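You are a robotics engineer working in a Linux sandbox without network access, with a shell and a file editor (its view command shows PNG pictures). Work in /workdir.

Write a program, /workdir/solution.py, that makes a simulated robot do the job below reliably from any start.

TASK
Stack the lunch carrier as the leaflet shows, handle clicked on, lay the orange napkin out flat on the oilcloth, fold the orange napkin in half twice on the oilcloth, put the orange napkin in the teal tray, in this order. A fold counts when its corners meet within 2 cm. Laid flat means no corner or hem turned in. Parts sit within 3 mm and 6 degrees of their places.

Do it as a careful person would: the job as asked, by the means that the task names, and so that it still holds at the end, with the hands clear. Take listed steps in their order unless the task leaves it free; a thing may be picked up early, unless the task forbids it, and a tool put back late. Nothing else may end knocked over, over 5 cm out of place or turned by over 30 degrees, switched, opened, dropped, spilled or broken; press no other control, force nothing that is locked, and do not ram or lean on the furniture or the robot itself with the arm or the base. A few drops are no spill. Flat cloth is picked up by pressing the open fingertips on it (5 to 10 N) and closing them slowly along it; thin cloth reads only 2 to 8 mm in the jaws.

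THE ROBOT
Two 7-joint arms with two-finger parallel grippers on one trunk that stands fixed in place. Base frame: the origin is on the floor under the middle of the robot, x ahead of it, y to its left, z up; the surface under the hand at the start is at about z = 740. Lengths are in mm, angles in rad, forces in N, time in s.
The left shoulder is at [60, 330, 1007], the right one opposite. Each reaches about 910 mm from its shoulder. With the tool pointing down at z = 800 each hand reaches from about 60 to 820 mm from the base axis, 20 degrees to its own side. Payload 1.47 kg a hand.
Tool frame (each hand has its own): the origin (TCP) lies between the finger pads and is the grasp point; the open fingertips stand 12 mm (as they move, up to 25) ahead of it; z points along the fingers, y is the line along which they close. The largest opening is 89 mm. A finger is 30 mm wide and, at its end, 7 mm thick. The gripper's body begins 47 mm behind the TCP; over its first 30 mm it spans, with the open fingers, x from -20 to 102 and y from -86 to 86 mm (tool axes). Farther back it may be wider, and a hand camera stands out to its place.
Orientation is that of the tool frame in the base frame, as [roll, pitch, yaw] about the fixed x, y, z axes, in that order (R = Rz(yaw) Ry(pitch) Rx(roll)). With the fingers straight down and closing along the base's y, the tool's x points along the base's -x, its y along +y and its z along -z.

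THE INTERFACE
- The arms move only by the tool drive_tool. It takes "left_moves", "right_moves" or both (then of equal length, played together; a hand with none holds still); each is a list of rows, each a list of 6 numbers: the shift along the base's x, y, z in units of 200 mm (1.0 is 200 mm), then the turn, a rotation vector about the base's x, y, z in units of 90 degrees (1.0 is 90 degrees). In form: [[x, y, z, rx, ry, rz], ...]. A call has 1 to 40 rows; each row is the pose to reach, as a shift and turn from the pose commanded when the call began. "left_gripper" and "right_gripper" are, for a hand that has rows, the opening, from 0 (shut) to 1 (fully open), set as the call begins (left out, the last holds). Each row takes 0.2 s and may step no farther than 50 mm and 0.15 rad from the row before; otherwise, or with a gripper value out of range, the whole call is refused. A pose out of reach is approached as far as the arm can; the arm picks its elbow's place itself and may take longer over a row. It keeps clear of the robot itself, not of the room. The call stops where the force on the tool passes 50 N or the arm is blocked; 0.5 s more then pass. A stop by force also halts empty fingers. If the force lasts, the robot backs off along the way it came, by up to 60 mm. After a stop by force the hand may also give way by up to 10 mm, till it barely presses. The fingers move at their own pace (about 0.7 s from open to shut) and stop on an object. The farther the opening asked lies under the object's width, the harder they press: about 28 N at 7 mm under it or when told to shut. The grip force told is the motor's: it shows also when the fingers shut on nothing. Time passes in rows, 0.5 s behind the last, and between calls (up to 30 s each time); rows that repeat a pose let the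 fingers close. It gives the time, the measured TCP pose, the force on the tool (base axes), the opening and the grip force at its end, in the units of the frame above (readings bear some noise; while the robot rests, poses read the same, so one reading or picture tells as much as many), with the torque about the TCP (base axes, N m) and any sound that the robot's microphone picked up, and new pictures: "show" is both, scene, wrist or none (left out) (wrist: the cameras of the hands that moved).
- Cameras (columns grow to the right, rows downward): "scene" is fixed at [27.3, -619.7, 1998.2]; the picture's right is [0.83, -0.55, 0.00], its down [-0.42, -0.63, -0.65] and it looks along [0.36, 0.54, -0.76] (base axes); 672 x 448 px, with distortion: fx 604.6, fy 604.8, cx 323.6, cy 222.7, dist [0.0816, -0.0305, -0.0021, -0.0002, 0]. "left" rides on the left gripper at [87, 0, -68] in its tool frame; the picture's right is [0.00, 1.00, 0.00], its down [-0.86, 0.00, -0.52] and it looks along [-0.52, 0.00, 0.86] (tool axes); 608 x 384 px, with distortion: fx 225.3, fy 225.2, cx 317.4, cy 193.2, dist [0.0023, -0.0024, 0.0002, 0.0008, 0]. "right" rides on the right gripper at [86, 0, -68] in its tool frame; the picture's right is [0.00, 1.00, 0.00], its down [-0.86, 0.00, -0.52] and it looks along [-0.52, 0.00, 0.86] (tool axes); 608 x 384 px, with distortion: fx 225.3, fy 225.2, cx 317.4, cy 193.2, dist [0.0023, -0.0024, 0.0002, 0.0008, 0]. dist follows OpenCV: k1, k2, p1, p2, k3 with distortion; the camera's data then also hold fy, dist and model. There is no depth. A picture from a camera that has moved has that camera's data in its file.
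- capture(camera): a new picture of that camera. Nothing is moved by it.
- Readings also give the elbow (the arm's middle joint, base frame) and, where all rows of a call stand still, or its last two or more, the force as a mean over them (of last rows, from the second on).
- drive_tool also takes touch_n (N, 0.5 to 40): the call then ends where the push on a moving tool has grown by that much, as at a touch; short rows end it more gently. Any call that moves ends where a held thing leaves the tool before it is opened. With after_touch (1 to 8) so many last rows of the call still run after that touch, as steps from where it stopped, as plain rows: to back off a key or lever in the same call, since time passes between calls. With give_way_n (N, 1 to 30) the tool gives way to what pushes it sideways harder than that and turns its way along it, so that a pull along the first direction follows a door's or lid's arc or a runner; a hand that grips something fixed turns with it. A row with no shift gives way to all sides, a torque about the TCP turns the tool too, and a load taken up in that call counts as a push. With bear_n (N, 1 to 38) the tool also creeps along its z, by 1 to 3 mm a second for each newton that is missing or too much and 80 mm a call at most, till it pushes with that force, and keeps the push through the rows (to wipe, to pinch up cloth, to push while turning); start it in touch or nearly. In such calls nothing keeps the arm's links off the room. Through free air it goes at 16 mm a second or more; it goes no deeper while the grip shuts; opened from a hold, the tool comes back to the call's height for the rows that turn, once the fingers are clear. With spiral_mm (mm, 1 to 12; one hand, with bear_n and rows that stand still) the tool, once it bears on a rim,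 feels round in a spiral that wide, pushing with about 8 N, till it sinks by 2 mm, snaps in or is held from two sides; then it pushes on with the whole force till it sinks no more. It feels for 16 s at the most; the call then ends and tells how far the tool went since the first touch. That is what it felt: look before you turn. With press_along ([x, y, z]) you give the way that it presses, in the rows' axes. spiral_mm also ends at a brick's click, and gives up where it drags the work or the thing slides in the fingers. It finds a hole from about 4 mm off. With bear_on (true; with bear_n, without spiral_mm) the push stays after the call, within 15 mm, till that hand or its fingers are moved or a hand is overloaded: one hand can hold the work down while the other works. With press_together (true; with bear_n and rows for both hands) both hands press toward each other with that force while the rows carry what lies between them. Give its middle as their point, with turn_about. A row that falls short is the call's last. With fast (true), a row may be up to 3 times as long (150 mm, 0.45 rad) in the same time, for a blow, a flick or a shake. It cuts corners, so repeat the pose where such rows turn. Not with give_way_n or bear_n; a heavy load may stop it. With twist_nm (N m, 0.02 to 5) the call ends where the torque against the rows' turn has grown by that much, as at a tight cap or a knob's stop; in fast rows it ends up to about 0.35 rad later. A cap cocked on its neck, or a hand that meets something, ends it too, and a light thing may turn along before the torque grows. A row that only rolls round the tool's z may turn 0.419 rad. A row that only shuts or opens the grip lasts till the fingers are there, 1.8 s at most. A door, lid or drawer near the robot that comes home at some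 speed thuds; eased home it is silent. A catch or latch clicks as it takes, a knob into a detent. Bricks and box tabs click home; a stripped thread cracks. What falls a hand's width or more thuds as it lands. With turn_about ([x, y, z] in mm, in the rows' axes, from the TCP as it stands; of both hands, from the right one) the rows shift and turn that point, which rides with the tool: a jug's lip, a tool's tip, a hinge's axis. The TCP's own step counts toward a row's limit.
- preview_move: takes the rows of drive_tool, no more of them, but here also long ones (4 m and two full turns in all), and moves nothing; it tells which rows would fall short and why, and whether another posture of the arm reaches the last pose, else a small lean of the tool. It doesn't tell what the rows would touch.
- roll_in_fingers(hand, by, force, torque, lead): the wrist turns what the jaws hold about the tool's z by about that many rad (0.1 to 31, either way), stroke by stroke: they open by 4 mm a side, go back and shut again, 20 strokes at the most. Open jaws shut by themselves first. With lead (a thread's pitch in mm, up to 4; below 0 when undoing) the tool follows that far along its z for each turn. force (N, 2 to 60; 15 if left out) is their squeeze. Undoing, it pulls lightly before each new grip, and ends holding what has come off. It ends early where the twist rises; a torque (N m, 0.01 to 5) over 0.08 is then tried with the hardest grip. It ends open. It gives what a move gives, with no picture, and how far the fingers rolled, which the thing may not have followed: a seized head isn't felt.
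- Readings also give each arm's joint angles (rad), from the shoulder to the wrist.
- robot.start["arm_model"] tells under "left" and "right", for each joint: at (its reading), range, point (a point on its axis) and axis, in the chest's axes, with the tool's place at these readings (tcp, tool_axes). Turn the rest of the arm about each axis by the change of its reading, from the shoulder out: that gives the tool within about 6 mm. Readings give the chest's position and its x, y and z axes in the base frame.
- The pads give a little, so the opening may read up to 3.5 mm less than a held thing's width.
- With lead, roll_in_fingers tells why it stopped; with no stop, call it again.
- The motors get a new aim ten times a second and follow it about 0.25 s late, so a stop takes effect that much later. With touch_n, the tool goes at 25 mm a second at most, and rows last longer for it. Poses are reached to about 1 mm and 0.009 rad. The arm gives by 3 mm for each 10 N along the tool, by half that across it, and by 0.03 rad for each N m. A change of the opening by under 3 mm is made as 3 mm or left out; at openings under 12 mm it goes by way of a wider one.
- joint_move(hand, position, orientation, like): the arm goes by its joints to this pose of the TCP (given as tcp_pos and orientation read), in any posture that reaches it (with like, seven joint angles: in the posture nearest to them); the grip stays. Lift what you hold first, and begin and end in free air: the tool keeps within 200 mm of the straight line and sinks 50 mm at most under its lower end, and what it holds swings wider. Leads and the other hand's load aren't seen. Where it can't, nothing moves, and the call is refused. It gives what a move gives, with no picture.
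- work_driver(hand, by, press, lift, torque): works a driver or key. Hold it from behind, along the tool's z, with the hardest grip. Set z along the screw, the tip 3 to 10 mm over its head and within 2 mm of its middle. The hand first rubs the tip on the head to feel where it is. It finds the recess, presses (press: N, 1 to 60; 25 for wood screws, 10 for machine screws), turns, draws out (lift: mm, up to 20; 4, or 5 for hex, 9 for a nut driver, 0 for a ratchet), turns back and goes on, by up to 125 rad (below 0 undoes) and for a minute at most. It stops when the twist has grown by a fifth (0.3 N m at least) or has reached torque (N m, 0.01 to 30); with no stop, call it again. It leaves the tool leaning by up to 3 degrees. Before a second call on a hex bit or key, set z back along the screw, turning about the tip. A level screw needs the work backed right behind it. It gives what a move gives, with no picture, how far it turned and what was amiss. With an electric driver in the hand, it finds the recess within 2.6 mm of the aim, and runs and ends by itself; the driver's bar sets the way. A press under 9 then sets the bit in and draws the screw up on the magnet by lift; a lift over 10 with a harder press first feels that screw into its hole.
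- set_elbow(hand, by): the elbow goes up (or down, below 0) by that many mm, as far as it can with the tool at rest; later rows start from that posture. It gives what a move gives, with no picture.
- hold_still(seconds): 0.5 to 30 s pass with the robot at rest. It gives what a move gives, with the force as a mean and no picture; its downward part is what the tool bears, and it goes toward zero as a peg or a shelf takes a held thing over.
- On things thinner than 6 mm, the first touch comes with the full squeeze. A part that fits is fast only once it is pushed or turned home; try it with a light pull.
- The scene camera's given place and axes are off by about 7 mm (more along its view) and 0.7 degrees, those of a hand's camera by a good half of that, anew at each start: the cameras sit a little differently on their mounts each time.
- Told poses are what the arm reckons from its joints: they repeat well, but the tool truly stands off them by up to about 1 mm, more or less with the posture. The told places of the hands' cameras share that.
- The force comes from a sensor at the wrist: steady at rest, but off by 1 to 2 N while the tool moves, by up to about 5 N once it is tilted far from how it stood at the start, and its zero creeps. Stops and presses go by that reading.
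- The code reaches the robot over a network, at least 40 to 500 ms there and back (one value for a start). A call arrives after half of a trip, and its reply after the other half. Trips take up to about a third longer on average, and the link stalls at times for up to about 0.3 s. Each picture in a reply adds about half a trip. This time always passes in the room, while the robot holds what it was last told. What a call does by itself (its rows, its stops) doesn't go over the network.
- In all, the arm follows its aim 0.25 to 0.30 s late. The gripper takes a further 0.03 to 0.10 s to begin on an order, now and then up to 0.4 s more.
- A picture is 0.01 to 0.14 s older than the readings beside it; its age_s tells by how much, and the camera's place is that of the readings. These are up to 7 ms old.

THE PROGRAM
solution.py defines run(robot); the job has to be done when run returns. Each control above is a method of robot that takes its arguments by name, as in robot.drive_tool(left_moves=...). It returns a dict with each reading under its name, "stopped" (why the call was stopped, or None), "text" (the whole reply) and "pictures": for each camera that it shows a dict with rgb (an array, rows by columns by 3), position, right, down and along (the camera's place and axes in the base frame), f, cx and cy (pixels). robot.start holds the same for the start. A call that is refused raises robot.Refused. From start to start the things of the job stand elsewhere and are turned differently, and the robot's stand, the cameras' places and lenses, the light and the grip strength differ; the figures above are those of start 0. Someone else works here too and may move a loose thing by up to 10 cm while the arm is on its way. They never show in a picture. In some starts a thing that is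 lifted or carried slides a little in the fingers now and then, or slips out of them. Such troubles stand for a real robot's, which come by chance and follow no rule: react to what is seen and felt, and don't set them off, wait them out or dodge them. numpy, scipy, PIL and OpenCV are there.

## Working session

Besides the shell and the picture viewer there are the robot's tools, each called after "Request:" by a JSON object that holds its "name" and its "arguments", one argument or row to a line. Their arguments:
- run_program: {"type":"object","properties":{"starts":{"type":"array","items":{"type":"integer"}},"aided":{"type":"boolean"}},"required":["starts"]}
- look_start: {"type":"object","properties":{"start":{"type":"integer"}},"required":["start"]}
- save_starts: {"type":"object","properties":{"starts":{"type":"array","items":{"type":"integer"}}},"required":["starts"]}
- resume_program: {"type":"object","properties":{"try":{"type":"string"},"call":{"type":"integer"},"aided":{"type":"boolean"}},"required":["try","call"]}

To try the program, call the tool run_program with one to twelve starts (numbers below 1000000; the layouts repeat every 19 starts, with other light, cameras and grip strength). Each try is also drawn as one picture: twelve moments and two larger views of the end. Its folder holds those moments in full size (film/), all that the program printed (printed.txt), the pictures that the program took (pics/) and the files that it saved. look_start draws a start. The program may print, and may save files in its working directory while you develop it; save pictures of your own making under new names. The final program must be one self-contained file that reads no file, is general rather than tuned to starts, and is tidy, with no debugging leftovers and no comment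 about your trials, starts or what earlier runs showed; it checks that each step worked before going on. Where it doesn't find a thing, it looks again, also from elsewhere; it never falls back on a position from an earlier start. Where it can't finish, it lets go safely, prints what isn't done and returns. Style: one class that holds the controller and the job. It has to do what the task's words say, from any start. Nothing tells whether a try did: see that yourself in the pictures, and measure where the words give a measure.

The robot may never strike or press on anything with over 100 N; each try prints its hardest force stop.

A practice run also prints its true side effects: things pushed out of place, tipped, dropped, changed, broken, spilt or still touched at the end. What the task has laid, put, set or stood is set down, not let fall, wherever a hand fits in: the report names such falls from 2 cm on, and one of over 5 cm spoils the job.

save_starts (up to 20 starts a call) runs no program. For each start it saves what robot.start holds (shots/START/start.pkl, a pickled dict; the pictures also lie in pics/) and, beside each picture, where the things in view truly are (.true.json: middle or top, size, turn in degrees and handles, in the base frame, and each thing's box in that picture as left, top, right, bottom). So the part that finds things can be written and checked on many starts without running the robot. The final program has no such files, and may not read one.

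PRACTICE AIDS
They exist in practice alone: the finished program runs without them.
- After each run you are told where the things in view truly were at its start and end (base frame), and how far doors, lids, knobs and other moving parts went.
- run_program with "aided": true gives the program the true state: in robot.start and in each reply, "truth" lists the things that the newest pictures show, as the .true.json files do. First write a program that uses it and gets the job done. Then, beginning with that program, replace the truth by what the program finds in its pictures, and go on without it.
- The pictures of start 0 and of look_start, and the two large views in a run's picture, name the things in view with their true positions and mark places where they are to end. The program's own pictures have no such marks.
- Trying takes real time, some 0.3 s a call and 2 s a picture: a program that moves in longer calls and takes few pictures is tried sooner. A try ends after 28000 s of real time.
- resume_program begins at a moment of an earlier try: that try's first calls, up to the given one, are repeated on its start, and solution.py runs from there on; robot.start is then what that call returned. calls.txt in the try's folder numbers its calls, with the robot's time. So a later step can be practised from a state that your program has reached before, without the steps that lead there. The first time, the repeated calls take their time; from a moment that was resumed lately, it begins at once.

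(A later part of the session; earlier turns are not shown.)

```bash
cd /workdir && cat src/60_cloth.py src/70_handling.py | cut -c1-200 | head -330
```

```text
    # ---------------------------------------------------------------- seeing the napkin

    def on_oilcloth(self, points, margin=0.0):
        return (abs(apply(inverse(self.oilcloth), points)[..., :2]) < OILCLOTH_HALF - margin).all(-1)

    def cloth_in(self, view, z=TABLE + 2):
        """The napkin in a picture, as a mask over a level, with its outline; None if it isn't there."""
        spots, colours, seen = self.top_view(view, z)
        red, blue, _ = self.tints(colours)
        seen &= spots[..., 0] > self.edge - 4
        # This mix of tints is the same on the napkin's orange and on its pale stripes, and lower on the table.
        plaid = 0.39 * np.exp(red) + 0.61 * np.exp(blue)
        wood = seen & (red > 0.08) & (red < 0.36) & (blue > -0.62) & (blue < -0.28)
        if not wood.any():
            return None
        plaid -= np.median(plaid[wood])
        orange = ndimage.binary_opening(seen & (plaid > 0.03) & (plaid < 0.2) & (red > np.median(red[wood]) + 0.21))
        if orange.sum() < 200:
            return None
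        apart = 2 * ndimage.distance_transform_edt(~orange)
        bare = seen & (apart > 20) & self.on_oilcloth(spots, 2)
        nearest = tuple(ndimage.distance_transform_edt(~bare, return_distances=False, return_indices=True))
        ground = np.minimum(ndimage.median_filter(plaid, 9)[nearest], 0) * self.on_oilcloth(spots, 2)
        mask = seen & (apart < 24) & (plaid < 0.25) & (orange | (plaid > (ground + np.median(plaid[orange])) / 2))
        mask = ndimage.binary_opening(ndimage.binary_fill_holes(ndimage.binary_closing(mask)), np.ones((5, 5)))
        for blob in self.blobs(mask, 1000):
            if 0.12 < orange[blob].mean() < 0.8:
                blob = ndimage.binary_fill_holes(ndimage.binary_dilation(blob, mask=plaid > ground / 2 + 0.04))
                border = max(cv2.findContours(blob.astype(np.uint8), cv2.RETR_EXTERNAL, cv2.CHAIN_APPROX_NONE)[0], key=len)
                hidden = ndimage.binary_dilation(blob, iterations=3) & ~seen & (spots[..., 0] > self.edge)
                return SimpleNamespace(spots=spots, mask=blob, red=red, whole=not hidden.any(),
                                       share=4 * blob.sum() / NAPKIN ** 2, outline=spots[border[:, 0, 1], border[:, 0, 0]])
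        return None

    def cover(self, cloth, points):
        """How much of each of these points the napkin covers, from 0 to 1."""
        return self.pick(cloth.mask.astype(np.float32), (points - cloth.spots[0, 0])[..., 1::-1] / 2)

    @staticmethod
    def bends(cloth, reach=36):
        """For each point of the outline: the angle that the cloth fills there, and the way into it."""
        offsets = grid(*[np.arange(-reach, reach + 1, 2)] * 2, 0)
        disc = (norm(offsets) <= reach) & (norm(offsets) > reach / 3)
        cells = tuple(np.round((cloth.outline - cloth.spots[0, 0]) / 2).astype(int).T[:2])
        sums = [cv2.filter2D(cloth.mask.astype(np.float32), -1, disc * weight, borderType=cv2.BORDER_CONSTANT)[cells]
                for weight in (360 / disc.sum(), *np.moveaxis(offsets, -1, 0))]
        return sums[0], unit(np.column_stack(sums[1:]))

    @staticmethod
    def squares(cloth):
        """The plaid's orange squares that show about whole, as (middle, heading of a side, area)."""
        def blur(values, sigma):
            return ndimage.gaussian_filter(values * cloth.mask, sigma)

        rise = cloth.red - blur(cloth.red, 9) / np.maximum(blur(1.0, 9), 1e-3)
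        along_x, along_y = np.gradient(cloth.red)
        grain = blur((along_x + 1j * along_y) ** 4 / (along_x ** 2 + along_y ** 2 + 1e-4), 4)
        labels, count = ndimage.label(ndimage.binary_opening(cloth.mask & (rise > 0), np.ones((3, 3))))
        found = []
        for label in range(1, count + 1):
            own = labels == label
            points, angle = cloth.spots[own], np.degrees(np.angle(grain[own].sum())) / 4
            sides = np.sqrt(12) * (points @ turn(UP, angle)).std(0)[:2]
            if 14 < sides.min() and sides.max() < 34 and 4 * len(points) > 330:
                found.append((points.mean(0), angle, 4.0 * len(points)))
        return found

    def facets(self, cloth):
        """Stretches of unbroken plaid, the largest first: each maps (column, row) to a square."""
        left, facets = sorted(self.squares(cloth), key=lambda square: abs(square[2] - SQUARE ** 2)), []
        while left:
            facet, queue = {(0, 0): left.pop(0)}, [(0, 0)]
            for i, k in queue:
                middle, angle, _ = facet[i, k]
                for quarter, key in enumerate(((i + 1, k), (i, k + 1), (i - 1, k), (i, k - 1))):
                    for n, (other, own, area) in enumerate(left):
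                        change = wrap(own - angle, 90)
                        along, across = ((other - middle) @ turn(UP, angle + change / 2 + 90 * quarter))[:2]
                        if key not in facet and abs(change) < 20 and 24 < along < 47 and abs(across) < 9:
                            facet[key] = other, angle + change, area
                            queue.append(key)
                            del left[n]
                            break
            facets.append(facet)
        return sorted(facets, key=len, reverse=True)

    def margin(self, cloth, square, quarter):
        """How far a straight edge of the napkin runs from a square's middle on one side; nan if none is near."""
        out, side = turn(UP, square[1] + 90 * quarter).T[:2]
        depths = self.cover(cloth, square[0] + grid(np.arange(0.5, 40), (-8, 0, 8), 0) @ [out, side, UP]).sum(0)
        return depths.mean() if np.ptp(depths) < 6 and 10 < depths.mean() < 30 else np.nan

    def follow(self, cloth, point, along, inward):
        """The point up to which the napkin's edge runs on straight from a point of it."""
        line = point + np.arange(0, 240, 3)[:, None] * along
        straight = (self.cover(cloth, line + 8 * inward) > 0.5) & (self.cover(cloth, line - 10 * inward) < 0.5)
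        return line[max(int(np.cumprod(straight).sum()), 1) - 1] + 1.5 * along

    def hems(self, cloth):
        """The edges of the napkin that run along its plaid; a fold may look like one.

        Each has points with the cloth to their left, their distances from the first one, the share of it that has
        a hem's margin, and for each end how much it looks like one of the napkin's own corners, from 0 to 1.
        """
        hems = []
        for facet, quarter in product(self.facets(cloth), range(4)):
            rows = {}
            for key, square in facet.items():
                if self.margin(cloth, square, quarter) > 0:
                    rows.setdefault(key[quarter % 2], []).append(square)
            hems += [self.hem_along(cloth, row, quarter) for row in rows.values() if len(row) > 1]
        for hem, end in product(hems, (0, -1)):
            if not any(abs(hem.along @ other.along) < 0.4 and norm(hem.points[end] - other.points[-1 - end]) < 36
                       for other in hems):
                hem.corners[end] = 0.0
        return hems

    def hem_along(self, cloth, row, quarter):
        """The edge that runs past a row of squares, on one side of them."""
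        along = np.cross(UP, unit(sum(toward(square[1] + 90 * quarter) for square in row)))
        row = sorted(row, key=lambda square: square[0] @ along)
        margins = vec(*(self.margin(cloth, square, quarter) for square in row))
        points = np.array([square[0] + margin * toward(square[1] + 90 * quarter) for square, margin in zip(row, margins)])
        true = max(abs(margins - HEM_MARGINS[:, None]) < 3.5, key=sum)
        ends, corners = [], []
        for end, near, sense in ((0, points[:3][::-1], 1), (-1, points[-3:], -1)):
            way = unit(near[-1] - near[0])
            ends.append(self.follow(cloth, near[-1], way, sense * np.cross(way, UP)))
            sound = true[end] and (abs(self.margin(cloth, row[end], quarter - sense) - HEM_MARGINS) < 3.5).any()
            corners.append(1.0 if sound else 0.3)
        points = np.vstack([ends[0], points, ends[1]])
        marks = np.r_[0, np.cumsum(norm(np.diff(points, axis=0)))]
        return SimpleNamespace(points=points, marks=marks, along=along, corners=corners,
                               true=min(true.sum() * PLAID_PITCH / marks[-1], 1))

    def sheet(self, cloth):
        """The napkin as a whole sheet, if all of its plaid shows; else None.

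        It has the squares' middles, the margins of its last and first row and column, and its flaw: by how much
        its worst hem, corner or pair of squares falls short.
        """
        facet = next(iter(self.facets(cloth)), {})
        if len(facet) != SQUARES ** 2 or (np.ptp(list(facet), axis=0) != SQUARES - 1).any():
            return None
        keys = np.array(sorted(facet)).reshape(SQUARES, SQUARES, 2)
        middles = np.array([[facet[tuple(key)][0] for key in row] for row in keys])
        seen = np.nan_to_num([[self.margin(cloth, facet[tuple(key)], quarter) for key in side]
                              for quarter, side in enumerate((keys[-1], keys[:, -1], keys[0], keys[:, 0]))])
        margins = HEM_MARGINS[(np.median(seen, 1) > np.roll(np.median(seen, 1), 2)).astype(int)]
        flaws = [(margins[:, None] - seen).max()]
        flaws += [PLAID_PITCH - norm(np.diff(middles, axis=axis)).min() - 2 for axis in (0, 1)]
        for quarter in range(4):
            block = np.rot90(middles, -quarter)[-2:, -2:]
            outs = unit(block[1, 1] - block[(0, 1), (1, 0)])
            corner = block[1, 1] + margins[[quarter, (quarter + 1) % 4]] @ outs
            flaws.append(38 - self.cover(cloth, corner - np.outer(np.arange(-9.5, 40), unit(outs.sum(0)))).sum())
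        return SimpleNamespace(middles=middles, margins=margins, flaw=max(flaws))

    def is_flat(self, cloth):
        sheet = self.sheet(cloth)
        return bool(sheet) and sheet.flaw < 6.5

    @staticmethod
    def corners(cloth):
        """The corners of the four-sided figure that fits the napkin's outline, in their order round it."""
        points = cloth.outline[:, :2]
        corners = cv2.boxPoints(cv2.minAreaRect(points.astype(np.float32)))
        for _ in range(3):
            lines = []
            for a, b in zip(corners, np.roll(corners, -1, 0)):
                along, across = ((points - a) @ turn(UP, heading(b - a))[:2, :2]).T
                own = np.vstack([a, b, points[(abs(along / norm(b - a) - 0.5) < 0.42) & (abs(across) < 30)]])
                vx, vy, x, y = cv2.fitLine(own.astype(np.float32), cv2.DIST_HUBER, 0, 0.01, 0.01).ravel()
                lines.append((-vy, vx, vy * x - vx * y))
            crossings = np.cross(np.roll(lines, 1, 0), lines)
            corners = crossings[:, :2] / crossings[:, 2:]
        return np.column_stack([corners, np.full(4, TABLE)])

    def side(self, cloth, outward):
        """The middle of the folded napkin's side that faces about outward, as a pose with its x into the cloth."""
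        squares = self.squares(cloth)
        if len(squares) < 8:
            raise RuntimeError("the folded napkin's plaid doesn't show")
        for _ in range(2):
            outer = sorted(squares, key=lambda square: -square[0] @ outward)[:8]
            outward = turn(UP, np.median([wrap(square[1] - heading(outward), 90) for square in outer])) @ outward
        frame = at_height(np.mean([square[0] for square in outer], 0), TABLE), turn(UP, heading(-outward))
        along, across, _ = apply(inverse(frame), cloth.outline).T
        flanks = [np.median(across[(abs(along) < 30) & (sense * across > 0)]) for sense in (1, -1)]
        return chain(frame, (vec(np.median(along[(abs(across) < 35) & (along < 0)]), np.mean(flanks), 0), np.eye(3)))

    def is_folded(self, cloth, folds):
        """Whether the napkin has the size, the straight sides and the unbroken plaid that one or two even folds give it."""
        if abs(cloth.share * 2 ** folds - 1) > 0.15:
            return False
        corners = self.corners(cloth)
        excess = np.sort(norm(corners - np.roll(corners, 1, 0))) - NAPKIN / vec(2, 2, folds, folds)
        dent = max(cv2.pointPolygonTest(corners[:, :2].astype(np.float32), (x, y), True) for x, y, _ in cloth.outline)
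        squares = max(map(len, self.facets(cloth)), default=0)
        return (-9 < excess.min() and excess[:2 * folds].max() < 11 and excess.max() < 17 and dent < 10
                and squares >= SQUARES ** 2 / 2 ** folds - 1)

    # ---------------------------------------------------------------- planning how to lay cloth

    def obstacles(self):
        """The posts of the carrier, and of the tray's rim."""
        sides = [box_corners(np.linspace(-1, 1, 16), (-1, 1), [0]) @ turn(UP, angle) for angle in (0, 90)]
        rim = apply(self.tray, (TRAY_HALF - 3) * np.vstack(sides))
        return np.vstack([self.posts(), [(x, y, 4, TABLE + TRAY_HEIGHT) for x, y, _ in rim]])

    def links(self, hand, pose, rise=0.0):
        """Points along the middle of an arm, from the gripper's body to near the elbow.

        Rise is how far the forearm goes from the lowest (0) to the highest (1) that it can be.
        """
        wrist = self.wrist(hand, pose)
        back = SHOULDER[hand] - wrist
        bend = np.arccos(min((FOREARM ** 2 + back @ back - (ARM_LENGTH - FOREARM) ** 2) / (2 * FOREARM * norm(back)), 1))
        forearm = turn(np.cross(back, UP), rise * np.degrees(bend)) @ unit(back)
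        bulge = WRIST_BULGE * np.sign(SHOULDER[hand][1]) * unit(np.cross(back, pose[1][:, 2]))
        return np.vstack([pose[0] - np.outer((150, 200, TOOL_LENGTH), pose[1][:, 2]),
                          wrist + np.outer(range(0, 300, 40), forearm), wrist + bulge + np.outer((0, 45, 90, 130), forearm)])

    def misses_posts(self, hand, pose, gap, posts, margin):
        near = posts[(norm(posts[:, :2] - pose[0][:2]) < 260) & (posts[:, 3] > pose[0][2] - 60)]
        return (self.room(self.links(hand, pose), posts) > 46 + margin
                and (not len(near) or self.clearance(pose, gap, near) > margin))

    def is_clear(self, hand, pose, gap, posts):
        """Whether an arm can take a pose, and then stays off the posts, and its camera off the table."""
        return (self.spare_reach(hand, pose) > 8 and self.spare_twist(hand, pose) > 14 and self.wrist(hand, pose)[0] > 190
                and apply(pose, (103, 0, -47))[2] > TABLE + 22 and self.misses_posts(hand, pose, gap, posts, 9))

    def is_safe(self, plan, posts):
        """Whether the arms can follow a whole plan, and stay off the posts all the way."""
        approach = self.raised(plan.pinch, HOVERS)
        retreat = self.raised(plan.landing[-1], HOVERS[::-1])
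        carry, opening = plan.lift + plan.lay + plan.landing, plan.grips[LEFT].opening
        legs = [(approach, opening), (carry, 0), (plan.lift[-1:] + plan.shortcut[:1], 0),
                (retreat, 4 + (opening if plan.back else SLACK_GAP))]
        return (all(self.misses_posts(hand, pose, gap, posts, 5) for steps, gap in legs for a, b in zip(steps, steps[1:])
                    for hand in a for pose in poses_between(a[hand], b[hand]))
                and self.can_follow(self.by_hand(approach + carry)))

    @staticmethod
    def by_hand(steps):
        return {hand: [step[hand] for step in steps] for hand in steps[0]}

    def are_apart(self, left, right, gap):
        """Whether the two arms stay off each other at these poses."""
        if norm(self.links(LEFT, left, 1)[:, None] - self.links(RIGHT, right)).min() < 130:
            return False
        boxes, points = self.hand_model(gap)
        own = np.vstack([apply(chain(inverse(a), b), points) for a, b in ((left, right), (right, left))])[:, None]
        return norm(own - np.clip(own, boxes.min(-1), boxes.max(-1))).min() > 20

    @staticmethod
    def tilt(pose):
        """The way that a tool's top leans, as long as the sine of the lean."""
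        return at_height(-pose[1][:, 2], 0)

    def stance(self, hand, aim, posts, wish=0, other=None):
        """The pose for an aim whose tilt is nearest to a wished one; None if there is none.

        An aim has a point for the fingertips, the camera's yaw, the place along the fingertips' edge that holds the
        cloth (None: their lowest), and a slide if the fingers are to open or close on the table there.
        """
        rubbing = aim.slide is not None
        sides = aim.yaw + np.arange(0, 360, 180 if rubbing else 30)
        tilts = [0 * X] + [np.sin(np.radians(lean)) * toward(side) for lean in range(5, 46, 5) for side in sides]
        gap, upright = (aim.opening + 6) * rubbing, aim.roll @ facing(aim.yaw)
        for tilt in sorted(tilts, key=lambda tilt: norm(tilt - wish)):
            rotation = turn(np.cross(UP, tilt), np.degrees(np.arcsin(norm(tilt)))) @ upright
            edge = self.low_edge(rotation) if aim.edge is None else aim.edge
            pose = (aim.point - at_height(edge * rotation[:, 0], -FINGER_HALF_WIDTH * abs(rotation[2, 0]))
                    - self.tip_length(0) * rotation[:, 2], rotation)
            if (self.is_clear(hand, pose, gap, posts) and (not other or self.are_apart(pose, other, gap))
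                    and (not rubbing or self.is_clear(hand, shifted(pose, aim.slide), gap, posts))):
                return pose
        return None

    @staticmethod
    def low_edge(rotation):
        """Where along its x the fingertips of a tool touch the table first."""
        return -FINGER_HALF_WIDTH * np.clip(4 * rotation[2, 0], -1, 1)

    def stances(self, aims, posts, wishes):
        """A stance for each hand that has an aim, tilted as nearly as may be as wished; None if there are none."""
        def misfit(poses):
            return max(norm(self.tilt(pose) - wishes[hand]) for hand, pose in poses.items())

        alone = {hand: self.stance(hand, aim, posts, wishes[hand]) for hand, aim in aims.items()}
        if len(aims) == 1 or not all(alone.values()):
            return alone if all(alone.values()) else None
        options, away = [], unit(aims[RIGHT].point - aims[LEFT].point) - Y
        for share in (0, 0.1, 0.25, 0.5):
            right = self.stance(RIGHT, aims[RIGHT], posts, self.tilt(alone[RIGHT]) + share * unit(away))
            left = self.stance(LEFT, aims[LEFT], posts, wishes[LEFT], right)
            options += [{LEFT: left, RIGHT: right}] if left else []
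            if left and misfit({LEFT: left}) < misfit({RIGHT: right}) + 0.1:
                break
        return min(options, key=misfit, default=None)

    def over_edge(self, end, drop):
        """A way to lay the napkin: let it down before the table and draw it over the edge, which keeps it taut."""
        top, brink = TABLE + drop + HEADROOM, vec(self.edge - 60, end[1], TABLE + 30)
        path = [at_height(brink + 120 * X, top), *np.linspace(at_height(brink, top), brink, 3),
                *np.linspace(brink, end + (-20, 0, 30), 8)[1:]]
        return SimpleNamespace(paths=[path], end=end, brush=30 * X, middle=end - drop / 2 * X, pace=dict(step=30))

    @staticmethod
    def in_a_sweep(end, along, drop):
        """A way to lay the napkin: sweep it down on the table, with the hands going along a direction."""
        top = drop + HEADROOM
        paths = [[end - (20 + (1 - gone) * (drop * (1 + spare / 3) - 20)) * along
                  + (top - (gone + spare * (down - gone)) * (top - 30)) * UP for gone, down in LAY_PATH]
                 for spare in (1, 0.6, 0.2)]
        return SimpleNamespace(paths=paths, end=end, brush=30 * along, middle=end - min(drop / 2, 140) * along,
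                               pace=dict(step=145, fast=True))

    def plan_lay(self, grips, way, span=0.0, swing=0.0, ironing=True):
        """Poses to pinch the napkin, hang it up and lay it down in a certain way; None if there are none.

        The fingertips go so far apart (span). A single hand turns by swing; two hands turn till they stand side by side.
        Ironing is to open the fingers on the cloth at the end, which strokes the pinches out.
        """
        posts, first = self.obstacles(), np.mean([grip.held for grip in grips.values()], 0)
        if RIGHT in grips:
            swing = wrap(90 - heading(grips[LEFT].held - first))
```

```bash
cd /workdir && cat src/60_cloth.py src/70_handling.py | tail -n +331
```

```text
        offsets = {LEFT: span / 2 * Y, RIGHT: -span / 2 * Y}
        back = {hand: ironing * turn(UP, swing) @ (grip.point - grip.held) for hand, grip in grips.items()}

        def aims(middle, share=1, slides=None):
            return {hand: SimpleNamespace(
                point=middle + turn(UP, (share - 1) * swing) @ offsets[hand], yaw=yaws[hand] + share * swing,
                edge=self.low_edge(pinch[hand][1]), roll=np.eye(3), slide=slides and slides[hand],
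                opening=grips[hand].opening if ironing or RIGHT not in grips else SLACK_GAP) for hand in grips}

        def between(start, stop, route):
            """Stances for steps of (middle, share of the swing), which tilt over from one stance to another."""
            found = []
            for step, share in zip(route, np.linspace(0, 1, len(route))):
                found.append(self.stances(aims(*step), posts, {
                    hand: (1 - share) * self.tilt(start[hand]) + share * self.tilt(stop[hand]) for hand in grips}))
                if not found[-1]:
                    return None
            return found

        for yaws, pinch in self.pinch_options(grips, posts):
            rest = None
            for path in way.paths:
                rise = [(first + (path[0] - first) * (share, share, min(0.5 + 2 * share, 1)), share)
                        for share in np.linspace(0, 1, 3 + int(abs(swing) / 30))]
                fall = [(point, 1) for point in path]
                twists = [[(aim.yaw - heading(aim.point - SHOULDER[hand])) % 360 for hand, aim in aims(*step).items()]
                          for step in rise + fall]
                if abs(np.diff(twists, axis=0)).max() > 180:
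                    continue
                rest = rest or self.stances(aims(way.end + 5 * UP, slides=back), posts,
                                            {hand: self.tilt(pinch[hand]) / 2 for hand in grips})
                if not rest:
                    break
                hang = self.stances(aims(path[0]), posts, {hand: self.tilt(rest[hand]) / 2 for hand in grips})
                lay = hang and between(hang, rest, fall)
                lift = lay and between(pinch, hang, rise)
                if lift:
                    plan = SimpleNamespace(
                        grips=grips, way=way, pinch=pinch, lift=lift, lay=lay[1:], back=ironing and back, stretch=0,
                        shortcut=[step for step, point in zip(lay, path) if point[0] > self.edge + 50][1:],
                        landing=[{hand: shifted(pose, 4 * UP - way.brush) for hand, pose in rest.items()}, rest])
                    if self.is_safe(plan, posts):
                        return plan
        return None

    def is_free(self, poses, gap):
        """Whether the left hand can go on through some poses, and stays off the carrier and the tray."""
        posts = self.obstacles()
        return (all(self.misses_posts(LEFT, pose, gap, posts, 2) for a, b in zip(poses, poses[1:]) for pose in poses_between(a, b))
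                and self.can_follow({LEFT: poses}))

    @staticmethod
    def leaning(ahead, lean, slant):
        """Tool that points down and ahead with one finger under the other, and to the left in the plane of its pads."""
        return turn(UP, ahead) @ turn(Y, -lean) @ turn(X, slant) @ facing(90)

    def at_finger(self, tip, rotation, gap):
        """The tool pose that puts the tip of the lower finger at a point."""
        return tip - rotation @ (0, -np.sign(rotation[2, 1]) * gap / 2, self.tip_length(gap)), rotation

    def plan_clamp(self, y, ahead):
        """How the left hand brings its lower finger up under a side of the napkin that juts out over the table's edge.

        The plan has the poses, the place of the fingertip, and how deep the jaws then hold the cloth.
        """
        for lean, slant in product((55, 48), (0, 8, 15, 20, 25)):
            rotation = self.leaning(ahead, lean, slant)
            back = FINGER_HALF_WIDTH * rotation[0, 0] + 3
            tip = vec(self.edge - back, y - back * np.tan(np.radians(ahead)), TABLE + 3 - FINGER_HALF_WIDTH * rotation[2, 0])
            poses = [self.at_finger(tip + (far, 0, rise), rotation, CLAMP_GAP)
                     for far, rise in ((-10, 100), (-27, 22), (-27, -22), (0, -27), (0, 0))]
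            if self.is_free(poses, CLAMP_GAP):
                return SimpleNamespace(poses=poses, tip=tip, ahead=ahead, lean=lean, slant=slant, depth=OVERHANG - back)
        raise RuntimeError("the left hand can't get under the napkin")

    def plan_turnover(self, clamp, far_end):
        """Poses that lead the clamped end of the napkin over in an arc, and down on its far end."""
        stop, swing = apply(far_end, (clamp.depth, 0, 14)), heading(-far_end[1][:, 0]) - clamp.ahead
        for tilt in (45, 38, 30, 22):
            arc = [self.at_finger(clamp.tip + share * (stop - clamp.tip) + 85 * np.sin(np.pi * share) * UP,
                                  self.leaning(clamp.ahead + share * swing, clamp.lean - share * (clamp.lean + tilt), clamp.slant), 0)
                   for share in np.linspace(0, 1, 13)[1:]]
            if self.is_free(arc, 0) and self.is_free(self.letting_go(stop, arc[-1][1]), PINCH_GAP):
                return stop, arc
        raise RuntimeError("the left hand can't turn the napkin over")

    def letting_go(self, tip, rotation):
        """Poses that draw the open hand's lower finger out from under the cloth that it held."""
        back = unit(at_height(-np.sign(rotation[2, 1]) * rotation[:, 1], 0))
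        return [self.at_finger(tip + far * back + rise * UP, rotation, PINCH_GAP) for far, rise in ((0, 0), (26, 4), (36, 60))]

    def plan_tray_lay(self, clamp):
        """Poses that draw the hanging napkin's lower end over the tray's far rim and lay it down, and the fingertip's place."""
        sides = sorted(ring(1, 4) @ self.tray[1].T, key=lambda side: -side @ X)
        for along, lean, far in product(sides[:3], (40, 30, 20), (165, 135)):
            stop = self.tray[0] + (clamp.depth + 3 - NAPKIN / 4) * along + (TRAY_FLOOR + 14) * UP
            poses = [self.at_finger(stop + ahead * along + rise * UP, self.leaning(heading(along), lean, clamp.slant), 0)
                     for ahead, rise in ((far, 185), (far, 133), (0, 0))]
            if self.is_free(poses, 0) and self.is_free(self.letting_go(stop, poses[-1][1]), PINCH_GAP):
                return stop, poses
        raise RuntimeError("the left hand can't get at the tray")

    def pinch_options(self, grips, posts):
        """The ways to turn the cameras for some pinches, as (yaws, stances); those that lean least come first."""
        options = []
        for sides in product((90, -90), repeat=len(grips)):
            yaws = {hand: grips[hand].angle + side for hand, side in zip(grips, sides)}
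            pinch = self.stances({hand: SimpleNamespace(point=grip.point, yaw=yaws[hand], edge=None, slide=grip.held - grip.point,
                                                        opening=grip.opening, roll=turn(toward(grip.angle - 90), grip.lean))
                                  for hand, grip in grips.items()}, posts, dict.fromkeys(grips, 0))
            options += [(yaws, pinch)] if pinch else []
        return sorted(options, key=lambda option: sum(norm(self.tilt(pose)) for pose in option[1].values()))

    # ---------------------------------------------------------------- handling cloth

    def follow_steps(self, steps, **options):
        """Lead the hands through a list of stances, also past a slip; returns whether they got to the last."""
        for _ in range(3):
            stopped = self.move_both(self.by_hand(steps), **options)
            if "left the tool" not in (stopped or ""):
                break
            steps = steps[np.argmin([self.error(LEFT, step[LEFT]) for step in steps]):]
        return not stopped and all(self.error(hand, pose) < 25 for hand, pose in steps[-1].items())

    def raised(self, poses, rises):
        return [{hand: self.within_reach(hand, shifted(pose, rise * UP)) for hand, pose in poses.items()} for rise in rises]

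    def touch_down(self, poses, opening):
        """Bring the open fingertips down on the cloth, side by side."""
        if not self.follow_steps(self.raised(poses, HOVERS), gaps=dict.fromkeys(poses, opening), step=40, rest=1):
            raise RuntimeError("the hands can't get down to the napkin")
        for hand, pose in poses.items():
            self.move(hand, shifted(pose, -8 * UP), touch_n=3, step=10)

    def rub(self, slides, start, stop, force):
        """Press the fingertips on the table and take them slowly from one opening to another, while the hands slide."""
        def press(gap, share=0.0, rise=0.0, rows=2):
            moves = {hand + "_moves": [[*((share * slide + rise * UP) / 200), 0, 0, 0]] * rows for hand, slide in slides.items()}
            return self.drive(**moves, **{hand + "_gripper": gap / FULL_GAP for hand in slides},
                              bear_n=force, press_along=[0, 0, -1])

        for rows in (2, 5, 5, 5):
            if press(start, rows=rows):
                raise RuntimeError("the fingertips can't press on the napkin")
            if min(self.force(hand)[2] for hand in slides) > 0.6 * force:
                break
        steps = max(round(max(abs(stop - start), *map(norm, slides.values())) / 13), 1)
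        gaps = np.linspace(start, stop, steps + 1)
        for gap, rise in zip(gaps[1:], np.diff(self.tip_length(np.maximum(gaps, PINCH_GAP)))):
            press(gap, 1 / steps, rise)

    def release(self, hands, opening):
        """Open the fingers on the cloth and lift them off."""
        poses = {hand: self.pose(hand) for hand in hands}
        self.follow_steps([poses], gaps=dict.fromkeys(hands, opening + 4), rest=1)
        self.follow_steps(self.raised(poses, np.linspace(0, max(SAFE_HEIGHT - poses[LEFT][0][2], 0), 6)[1:]))

    def draw_taut(self, plan):
        """Move the left hand aside till the hanging napkin pulls, and keep it so far out for the rest of a plan."""
        start = self.pose(LEFT)
        self.shift(LEFT, plan.stretch * Y, touch_n=3, step=15)
        gain = (self.pose(LEFT)[0] - start[0]) * Y - 10 * Y
        self.move(LEFT, shifted(start, gain))
        for step in plan.lay + plan.landing:
            step[LEFT] = shifted(step[LEFT], gain)

    def carry(self, plan):
        """Hang the pinched napkin up and bring it down again; with a hold lost, it doesn't leave the table."""
        def holding():
            return all(self.gap(hand) > 0.9 for hand in plan.grips)

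        hung = self.follow_steps(plan.lift, step=35, rest=6)
        if hung and holding() and plan.stretch:
            self.draw_taut(plan)
        laid = hung and holding() and self.follow_steps(plan.lay, rest=1, **plan.way.pace)
        if not laid:
            self.follow_steps(plan.shortcut, step=25)
        if not (self.follow_steps(plan.landing, step=12, rest=1) and laid and holding()):
            raise RuntimeError("the napkin couldn't be laid down as planned")

    def lay(self, plans):
        """Pinch the napkin, hang it up, lay it down and let go, by the first of some plans that can be done."""
        plan = next(filter(None, plans), None)
        if not plan:
            raise RuntimeError("the hands can't get at the napkin")
        slides = {hand: grip.held - grip.point - grip.opening / 2 * np.sin(np.radians(grip.lean)) * UP
                  for hand, grip in plan.grips.items()}
        opening, misses = plan.grips[LEFT].opening, self.misses
        self.misses = misses + [grip.point for grip in plan.grips.values()]
        try:
            self.touch_down(plan.pinch, opening)
            self.rub(slides, opening, 0, 6)
            missed = [grip.point for hand, grip in plan.grips.items() if not grip.least < self.gap(hand) < 30]
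            self.misses = missed and misses + missed
            if missed:
                self.rub({hand: -slide for hand, slide in slides.items()}, 0, opening + 2, 3)
                raise RuntimeError("the fingers didn't get a good hold of the napkin")
            self.napkin, self.last_held = plan.way.middle, plan.way.end
            self.carry(plan)
            if plan.back:
                self.rub(plan.back, 0, opening + 2, 3)
            elif RIGHT in plan.grips:
                opening = SLACK_GAP
        finally:
            self.release(plan.grips, opening)
```

```bash
cd /workdir && cat src/80_napkin.py
```

```text
    # ---------------------------------------------------------------- finding the napkin and the tray

    def look_down(self, target, height=1075):
        """A picture from the left hand, straight above a place."""
        self.clear_for(LEFT)
        view = self.look_at(LEFT, at_height(target, TABLE) - (height - 670) / 3 * X, height, facing(180, 17), gap=0)
        self.unwind(LEFT)
        return view

    def find_edge(self):
        """Find how far ahead the table begins: at the first sharp change of colour before the oilcloth."""
        border = self.oilcloth[0] - OILCLOTH_HALF[0] * X
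        xs = border[0] - np.arange(10, 160)
        colours, seen = self.colours(self.look_down(border + 20 * Y), grid(xs, border[1] + np.arange(-150, 190, 4), TABLE))
        tints = np.stack(self.tints(colours), -1) * (1, 1, 0.5)
        steps = np.median(norm(ndimage.gaussian_filter1d(tints, 2, axis=0, order=1)) * ndimage.binary_erosion(
            seen, np.ones((13, 1)), border_value=1), 1)
        peaks = (steps == ndimage.maximum_filter(steps, 7)) & (steps > max(0.25 * steps.max(), 0.016))
        if not peaks.any():
            raise RuntimeError("the table's edge wasn't found")
        self.edge = xs[peaks][0]

    def teal_patches(self, view):
        spots, colours, seen = self.top_view(view, TABLE + TRAY_HEIGHT)
        red, blue, _ = self.tints(colours)
        return [spots[blob] for blob in self.blobs(seen & (red < -0.45) & (abs(blue) < 0.25), 1500)]

    def spot_tray(self, view):
        """Take the tray's place from a picture; returns whether all of its rim shows."""
        for patch in self.teal_patches(view):
            middle, size, angle = cv2.minAreaRect(patch[:, :2].astype(np.float32))
            if abs(np.subtract(size, 2 * TRAY_HALF)).max() < 14:
                self.tray = vec(*middle, TABLE), turn(UP, wrap(angle, 90))
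                return True
        return False

    def find_tray(self):
        places = [self.oilcloth[0] + (x, y, 0) for x, y in ((150, 300), (0, 400), (150, 100), (-50, 200))]
        if not any(self.spot_tray(self.look_down(place)) for place in ([self.tray[0]] if self.tray else []) + places):
            raise RuntimeError("the tray wasn't found")

    def in_tray(self, points, margin=0.0):
        return (abs(apply(inverse(self.tray), points)[..., :2]) < TRAY_HALF - margin).all(-1)

    def see_napkin(self):
        """Look at the whole napkin from above, and find the tray anew if it shows elsewhere."""
        places = [self.oilcloth[0] + (x, y, 0) for x, y in ((-80, 300), (-20, 20), (-100, 450), (150, 300), (-100, -200))]
        for target in ([] if self.napkin is None else [self.napkin]) + places:
            for height in (1100, 1110, 1150):
                view = self.look_down(target, height)
                cloth = self.cloth_in(view)
                if not cloth:
                    break
                target = self.napkin = (cloth.outline.min(0) + cloth.outline.max(0)) / 2
                if cloth.whole or height == 1150:
                    if any(self.in_tray(patch, -8).mean() < 0.95 for patch in self.teal_patches(view)[:1]):
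                        self.attempt(self.find_tray)
                    return cloth
        raise RuntimeError("the napkin wasn't found")

    # ---------------------------------------------------------------- spreading the napkin

    @staticmethod
    def grip(point, closing, opening=PINCH_GAP, sliding=True, lean=0.0, least=1.3):
        """A pinch at a point.

        A hand that slides along its closing direction keeps the finger on that side in place.
        With a lean, the other finger is the lower one. The shut jaws have to read a least gap.
        """
        point = at_height(point, TABLE)
        return SimpleNamespace(point=point, angle=heading(closing), opening=opening, lean=lean, least=least,
                               held=point + sliding * opening / 2 * unit(closing))

    def is_sound(self, cloth, grip):
        """Whether both fingers would come down on cloth, and not where a pinch has just failed."""
        return (grip.point[0] > self.edge + 28 and all(norm(grip.point - miss) > 12 for miss in self.misses)
                and self.cover(cloth, grip.point + np.outer((-23, 0, 23), toward(grip.angle))).min() > 0.5)

    def hem_grip(self, hem, mark, slant):
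        """A pinch so far along a hem that closes across it (slant 0), or along it (90) or against it (-90)."""
        before, point, after = np.transpose([np.interp(mark + vec(-30, 0, 30), hem.marks, row) for row in hem.points.T])
        along = unit(after - before)
        inward = np.cross(UP, along)
        grip = self.grip(point + (13 if slant else 29) * inward, turn(UP, -slant) @ inward)
        grip.mark, grip.depth = mark + (grip.held - grip.point) @ along, (grip.held - point) @ inward
        return grip

    def tip_grips(self, cloth):
        """Pinches at the points where the napkin's outline stands out, the sharpest first."""
        angles, inward = self.bends(cloth)
        tips = np.nonzero((angles == ndimage.minimum_filter(angles, 15, mode="wrap")) & (angles < 175))[0]
        options = [[self.grip(cloth.outline[k] + depth * inward[k], inward[k]) for depth in (38, 54)]
                   for k in tips[np.argsort(angles[tips])]]
        return [grip for grips in options for grip in [grip for grip in grips if self.is_sound(cloth, grip)][:1]]

    def hem_holds(self, cloth):
        """Pairs of pinches on a hem, the most promising first.

        Sense is 1 if the napkin keeps its side up when it is laid away from the robot, and -1 if toward it.
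        Outboard is how much of the hem is taken to lie beyond the right hand.
        """
        holds = []
        for hem in self.hems(cloth):
            length, sense = hem.marks[-1], 1 if abs(wrap(heading(hem.along) - 52)) < 83 else -1
            merit = 60 * hem.true + 30 * sense + min(40 + 15 * self.touches, 160) * (self.chance.random() - 0.5)
            if self.last_held is not None and norm(hem.points.mean(0) - self.last_held) < 70:
                merit -= 60
            for a, b, slant_a, slant_b in product(*2 * [(30, 45, 70, 105, 140)], *2 * [(0, 90)]):
                if length - a - b < 95 + (slant_a + slant_b) / 3:
                    continue
                grips = self.hem_grip(hem, a, slant_a), self.hem_grip(hem, length - b, -slant_b)
                corners = hem.corners * (vec(a, b) < 50)
                gain = ((length - a - b) * (0.5 + hem.true / 2) + 50 * corners.sum() - (slant_a + slant_b) / 2
                        + 70 * (corners.min() == 1 and length > NAPKIN - 15))
                if merit + gain > 80 and all(self.is_sound(cloth, grip) for grip in grips):
                    holds.append(SimpleNamespace(merit=merit + gain, grips=dict(zip((RIGHT, LEFT), grips[::sense])),
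                                                 sense=sense, outboard=np.where(corners, (a, b), 45)[::sense][0]))
                    holds[-1].kind = f"hem{sense:+d} {length:.0f}/{hem.true:.1f} c{sum(corners):.1f} {a},{b} {slant_a},{slant_b}"  # DEV
        return sorted(holds, key=lambda hold: -hold.merit)

    def beside_carrier(self, x, room, limits):
        """A place so far ahead of the oilcloth's middle and so far left of the carrier, within limits either way."""
        posts, middle = self.posts(), self.oilcloth[0]
        return middle + (x, np.clip((posts[:, 1] + posts[:, 2]).max() + room - middle[1], *limits), 0)

    def plan_hem_lay(self, hold):
        """Plan a lay by a hem that leaves the napkin as near to the oilcloth's middle as the arms allow."""
        right, left = hold.grips[RIGHT], hold.grips[LEFT]
        span, depth = abs(left.mark - right.mark) - 2, (left.depth + right.depth) / 2
        offset = hold.sense * (NAPKIN / 2 - depth), hold.outboard + (span - NAPKIN) / 2, 0
        for x in (-20, -45, -62, -78, -110) if hold.sense > 0 else (-20, -45):
            end, drop = self.beside_carrier(x, 205, (-15, 28)) + offset, NAPKIN - depth + 20
            way = self.over_edge(end, drop) if hold.sense > 0 else self.in_a_sweep(end, -X, drop)
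            plan = self.plan_lay(hold.grips, way, span)
            if plan:
                self.kind = self.kind[:5] + f'{x}' + self.kind[5:]  # DEV
                return plan
        return None

    def plan_tip_lay(self, grips):
        """Plan a lay by any two pinches, which are drawn apart while the napkin hangs."""
        span, posts = norm(grips[0].held - grips[1].held), self.obstacles()
        end = at_height((self.edge + 215, self.beside_carrier(0, 85, (-150, -90))[1] + span / 2), TABLE)
        for right, left in sorted((grips, grips[::-1]), key=lambda pair: norm(pair[0].point - SHOULDER[RIGHT])):
            plan = (abs(wrap(heading(left.point - right.point) - 70)) < 100
                    and self.plan_lay({RIGHT: right, LEFT: left}, self.over_edge(end, 280), span))
            if plan:
                plan.stretch = max(330 - span, 0)
                stretched = [shifted(plan.landing[-1][LEFT], (30, share * plan.stretch, 0)) for share in (0.5, 1)]
                if all(self.is_clear(LEFT, pose, PINCH_GAP, posts) for pose in stretched):
                    return plan
        return None

    def spreading_plans(self, cloth):
        """Ways to open the napkin further, the most promising first; None stands for one that can't be done."""
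        posts, tips = self.obstacles(), self.tip_grips(cloth)

        @lru_cache(None)
        def right_can_at(x, y, angle):
            return bool(self.pinch_options({RIGHT: self.grip((x, y), toward(angle))}, posts))

        def right_can(grip):
            return right_can_at(*grip.point[:2], grip.angle)

        def spacing(grips):
            return norm(grips[0].held - grips[1].held)

        if self.stalls < 3:
            for hold in islice((hold for hold in self.hem_holds(cloth) if right_can(hold.grips[RIGHT])), 20):
                self.kind = hold.kind  # DEV
                yield self.plan_hem_lay(hold)
            for grips in sorted(combinations(tips, 2), key=lambda grips: 60 * self.chance.random() - spacing(grips)):
                if 130 < spacing(grips) < 320 and any(map(right_can, grips)):
                    self.kind = f"pair {spacing(grips):.0f}"  # DEV
                    yield self.plan_tip_lay(grips)
        self.stalls, self.widest = 0, 0
        depths = ndimage.distance_transform_edt(cloth.mask)
        deepest = cloth.spots[np.unravel_index(depths.argmax(), depths.shape)]
        central = [self.grip(deepest, toward(angle + 90 * self.chance.random())) for angle in (0, 90)]
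        end = at_height((self.edge + 130, self.beside_carrier(0, 85, (-130, -90))[1]), TABLE)
        for grip in tips[:max(3 - len(self.misses), 0)] + central + tips:
            self.kind = "single"  # DEV
            yield self.plan_lay({LEFT: grip}, self.in_a_sweep(end, toward(-100 + 15 * self.chance.random()), 390))

    def slide(self, points, closing, by, swing=0.0, pivot=None):
        """Press the open fingertips on the napkin, at the first of some points that will do, and draw it along.

        The cloth swings about a pivot, or about the fingers, while that point is shifted.
        """
        self.kind = "slide"  # DEV
        posts = self.obstacles()
        for grip in (self.grip(point, closing, SLIDE_GAP, sliding=False) for point in points):
            centre = grip.point if pivot is None else pivot
            for yaw, lean in product((grip.angle + 90, grip.angle - 90), (0, 15, -15, 30, -30)):
                rotation = facing(yaw, lean)
                own = (grip.point - centre - self.tip_length(SLIDE_GAP) * rotation[:, 2]
                       + FINGER_HALF_WIDTH * abs(rotation[2, 0]) * UP, rotation)
                way = [chain((centre + share * by, turn(UP, share * swing)), own) for share in np.linspace(0, 1, 14)]
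                if not all(self.is_clear(LEFT, pose, SLIDE_GAP + 6, posts) for pose in way):
                    continue
                try:
                    self.touch_down({LEFT: way[0]}, SLIDE_GAP)
                    self.rub({LEFT: 0 * X}, SLIDE_GAP, SLIDE_GAP, 4)
                    level = self.pose(LEFT)[0][2]
                    self.go(LEFT, *[(at_height(position, level), rotation) for position, rotation in way[1:]],
                            step=14, rest=1, bear_n=4, press_along=[0, 0, -1])
                finally:
                    self.release([LEFT], SLIDE_GAP)
                self.napkin = centre + by + turn(UP, swing) @ (self.napkin - centre)
                return
        raise RuntimeError("the left hand can't get at the napkin")

    def spread(self, cloth):
        """Slide a napkin that only lies in the wrong place; else hang it up and lay it down once."""
        by = self.beside_carrier(-12, 205, (0, 12)) - at_height(self.napkin, TABLE)
        astray = self.is_flat(cloth) or cloth.share > 0.78 and cloth.outline[:, 0].min() < self.edge
        self.slides = self.slides + 1 if astray and self.slides < 2 and norm(by) > 8 else 0
        if self.slides:
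            self.slide([self.napkin + ahead * unit(by) for ahead in (90, 45)], np.cross(UP, by), by)
        else:
            self.stalls = 0 if cloth.share > min(self.widest + 0.04, 0.75) else self.stalls + 1
            self.touches = self.touches + 1 if cloth.share > 0.75 else 0
            self.widest = max(self.widest, cloth.share)
            self.lay(self.spreading_plans(cloth))

    # ---------------------------------------------------------------- folding the napkin

    def fold_plans(self, right, left, insets, ends):
        """Plans to hang the napkin up by the line between two points of its edges, and to lay it down double."""
        along = unit(left - right)
        for inset, x in product(insets, ends):
            grips = {hand: self.grip(point, np.cross(UP, along), sliding=False)
                     for hand, point in ((RIGHT, right + inset * along), (LEFT, left - inset * along))}
            way = self.over_edge(self.beside_carrier(x, 215, (0, 25)), NAPKIN / 2)
            yield self.plan_lay(grips, way, norm(left - right) - 2 * inset - 1, ironing=False)

    def fold_first(self, cloth):
        """Fold the flat napkin along the middle line that runs from side to side."""
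        sheet, lines = self.sheet(cloth), []
        for axis in (0, 1):
            share = 0.5 + (sheet.margins[axis] - sheet.margins[axis + 2]) / 2 / PLAID_PITCH
            line = (1 - share) * sheet.middles.take(3, axis) + share * sheet.middles.take(4, axis)
            lines.append([line[0] + sheet.margins[3 - axis] * unit(line[0] - line[2]),
                          line[-1] + sheet.margins[1 - axis] * unit(line[-1] - line[-3])])
        right, left = sorted(max(lines, key=lambda ends: abs(ends[0] - ends[1])[1]), key=lambda end: end[1])
        self.lay(self.fold_plans(right, left, (22, 40, 60), (30, 0)))

    def line_up_strip(self, cloth, y):
        """Swing the halved napkin's ends round in turn, till it points at a place of the table's edge.

        Each end is drawn round the other, which keeps the cloth from buckling. Returns the near end.
        """
        goal = vec(self.edge, y, TABLE) + (40 + PRESS_DEPTH) * toward(STRIP_HEADING)
        for _ in range(6):
            lengthwise = np.linalg.svd(cloth.outline - cloth.outline.mean(0), full_matrices=False)[2][0]
            ends = [self.side(cloth, sense * np.sign(lengthwise @ (X + Y)) * lengthwise) for sense in (-1, 1)]
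            near, far = (apply(end, PRESS_DEPTH * X) for end in ends)
            if norm(near - goal) > 35:
                swing = wrap(heading(far - goal) - heading(far - near))
                self.slide([near], ends[0][1][:, 1], (norm(far - goal) - norm(far - near)) * unit(goal - far), swing, far)
            elif abs(heading(far - near) - STRIP_HEADING) > 6:
                self.slide([far], ends[1][1][:, 1], 4 * X, STRIP_HEADING - heading(far - near), near)
            else:
                return ends[0]
            cloth = self.see_napkin()
        raise RuntimeError("the halved napkin can't be turned toward the table's edge")

    def jut_out(self, side, y, ahead):
        """Draw a side of the folded napkin out over the table's edge, so that the napkin lies toward a heading."""
        point, goal = apply(side, PRESS_DEPTH * X), vec(self.edge, y, TABLE) + (PRESS_DEPTH - OVERHANG) * toward(ahead)
        self.slide([point], side[1][:, 1], goal - point, ahead - heading(side[1][:, 0]))
        cloth = self.see_napkin()
        middle = self.side(cloth, -X)[0]
        self.travel(LEFT, (vec(self.edge + 110, y, SAFE_HEIGHT), facing(105)), gap=CLAMP_GAP)
        return cloth, self.plan_clamp(middle[1] + (self.edge - middle[0]) * np.tan(np.radians(ahead)), ahead)

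    def clamp(self, plan, least):
        """Take the jutting side of the napkin by its faces; with all layers in them, the jaws read a least gap.

        The lower finger stays where it is as the jaws shut.
        """
        self.go(LEFT, plan.poses[0])
        for _ in range(2):
            if not self.move(LEFT, *plan.poses[1:], step=12, rest=1) and self.error(LEFT, plan.poses[-1]) < 5:
                for gap in (44, 26, 12, 0):
                    self.move(LEFT, self.at_finger(plan.tip, plan.poses[-1][1], gap), gap=gap, rest=1)
                if least < self.gap(LEFT) < 14:
                    return
            self.move(LEFT, plan.poses[-1], gap=CLAMP_GAP, rest=2)
        self.go(LEFT, *plan.poses[1::-1], step=20)
        raise RuntimeError("the fingers didn't get hold of all the napkin's layers")

    def unclamp(self, tip, rotation):
        """Open the jaws over the lower finger, and draw that out from under the cloth."""
        for gap in (14, 27, PINCH_GAP):
            self.go(LEFT, self.at_finger(tip, rotation, gap), gap=gap, rest=1)
        self.go(LEFT, *self.letting_go(tip, rotation)[1:], step=10)

    def fold_second(self, cloth):
        """Take both layers of the halved napkin by one end, and lay that over on the other end."""
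        y = max(self.beside_carrier(0, 88, (-125, 0))[1], CLAMP_Y)
        cloth, clamp = self.jut_out(self.line_up_strip(cloth, y), y, STRIP_HEADING)
        far_end = self.side(cloth, X)
        stop, arc = self.plan_turnover(clamp, far_end)
        self.clamp(clamp, 1.7)
        self.napkin = apply(far_end, NAPKIN / 4 * X)
        try:
            self.go(LEFT, *arc, step=18, rest=1)
            self.unclamp(stop, arc[-1][1])
        finally:
            self.release([LEFT], PINCH_GAP)

    def lay_in_tray(self, clamp):
        """Carry the hanging napkin to the tray, look where that stands now, and lay the napkin in it."""
        start = self.pose(LEFT)
        beside = vec(start[0][0] + 40, self.tray[0][1] - 150, SAFE_HEIGHT), start[1]
        try:
            self.go(LEFT, beside, (at_height(self.tray[0] - 130 * X, SAFE_HEIGHT), start[1]), step=35, rest=2)
            if not self.spot_tray(self.look(LEFT)):
                self.find_tray()
            stop, poses = self.plan_tray_lay(clamp)
        except RuntimeError:
            self.napkin = at_height(beside[0], TABLE)
            self.move(LEFT, beside, *[(self.napkin + (x, 0, z), start[1]) for x, z in ((90, 160), (-30, 45))], step=25)
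            self.release([LEFT], PINCH_GAP)
            raise
        self.napkin = self.tray[0]
        try:
            self.go(LEFT, *poses[:2], step=30, rest=3)
            self.go(LEFT, poses[2], step=15, rest=1)
            self.unclamp(stop, poses[2][1])
        finally:
            self.release([LEFT], PINCH_GAP)

    def put_in_tray(self, cloth):
        """Take the folded napkin by the side where all its layers end, so that they can't shift, and carry it off."""
        side = self.side(cloth, X)
        middle, swing = apply(side, NAPKIN / 4 * X), -heading(side[1][:, 0]) % 360
        self.slide([middle], side[1][:, 0], vec(self.edge + 115, CLAMP_Y + 20, TABLE) - middle, swing)
        _, clamp = self.jut_out(self.side(self.see_napkin(), -X), CLAMP_Y, 0)
        self.clamp(clamp, 2.95)
        self.go(LEFT, shifted(self.pose(LEFT), (40, 0, 90)),
                (at_height(clamp.tip + 80 * X, TABLE + 225), self.leaning(0, 20, clamp.slant)), step=30)
        self.lay_in_tray(clamp)

    def progress(self, cloth):
        """How many of the napkin's steps would leave it as it looks."""
        if self.on_oilcloth(cloth.outline, -3).all():
            return 1 if self.is_flat(cloth) else 2 if self.is_folded(cloth, 1) else 3 if self.is_folded(cloth, 2) else 0
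        return 4 if self.in_tray(cloth.outline, 2).all() and self.is_folded(cloth, 2) else 0

    def do_napkin(self):
        """Take the napkin through its steps, each checked by a look; after one that went wrong, spread it anew."""
        steps = [(self.spread, "laid flat"), (self.fold_first, "folded"), (self.fold_second, "folded twice"),
                 (self.put_in_tray, "in the tray")]
        self.achieve("the table's edge wasn't found", self.find_edge, lambda: self.edge, 2)
        self.achieve("the tray wasn't found", self.find_tray, lambda: self.tray, 2)
        done = repeats = 0
        for _ in range(MOST_LAYS):
            cloth = self.attempt(self.see_napkin) or self.see_napkin()
            seen = self.progress(cloth)
            repeats = repeats + 1 if seen == done else 0
            done = seen if seen in (1, done, done + 1) and repeats < 3 else 0
            if done == len(steps):
                return
            self.attempt(lambda: steps[done][0](cloth))
        raise RuntimeError(f"the napkin isn't {steps[done][1]}")
```

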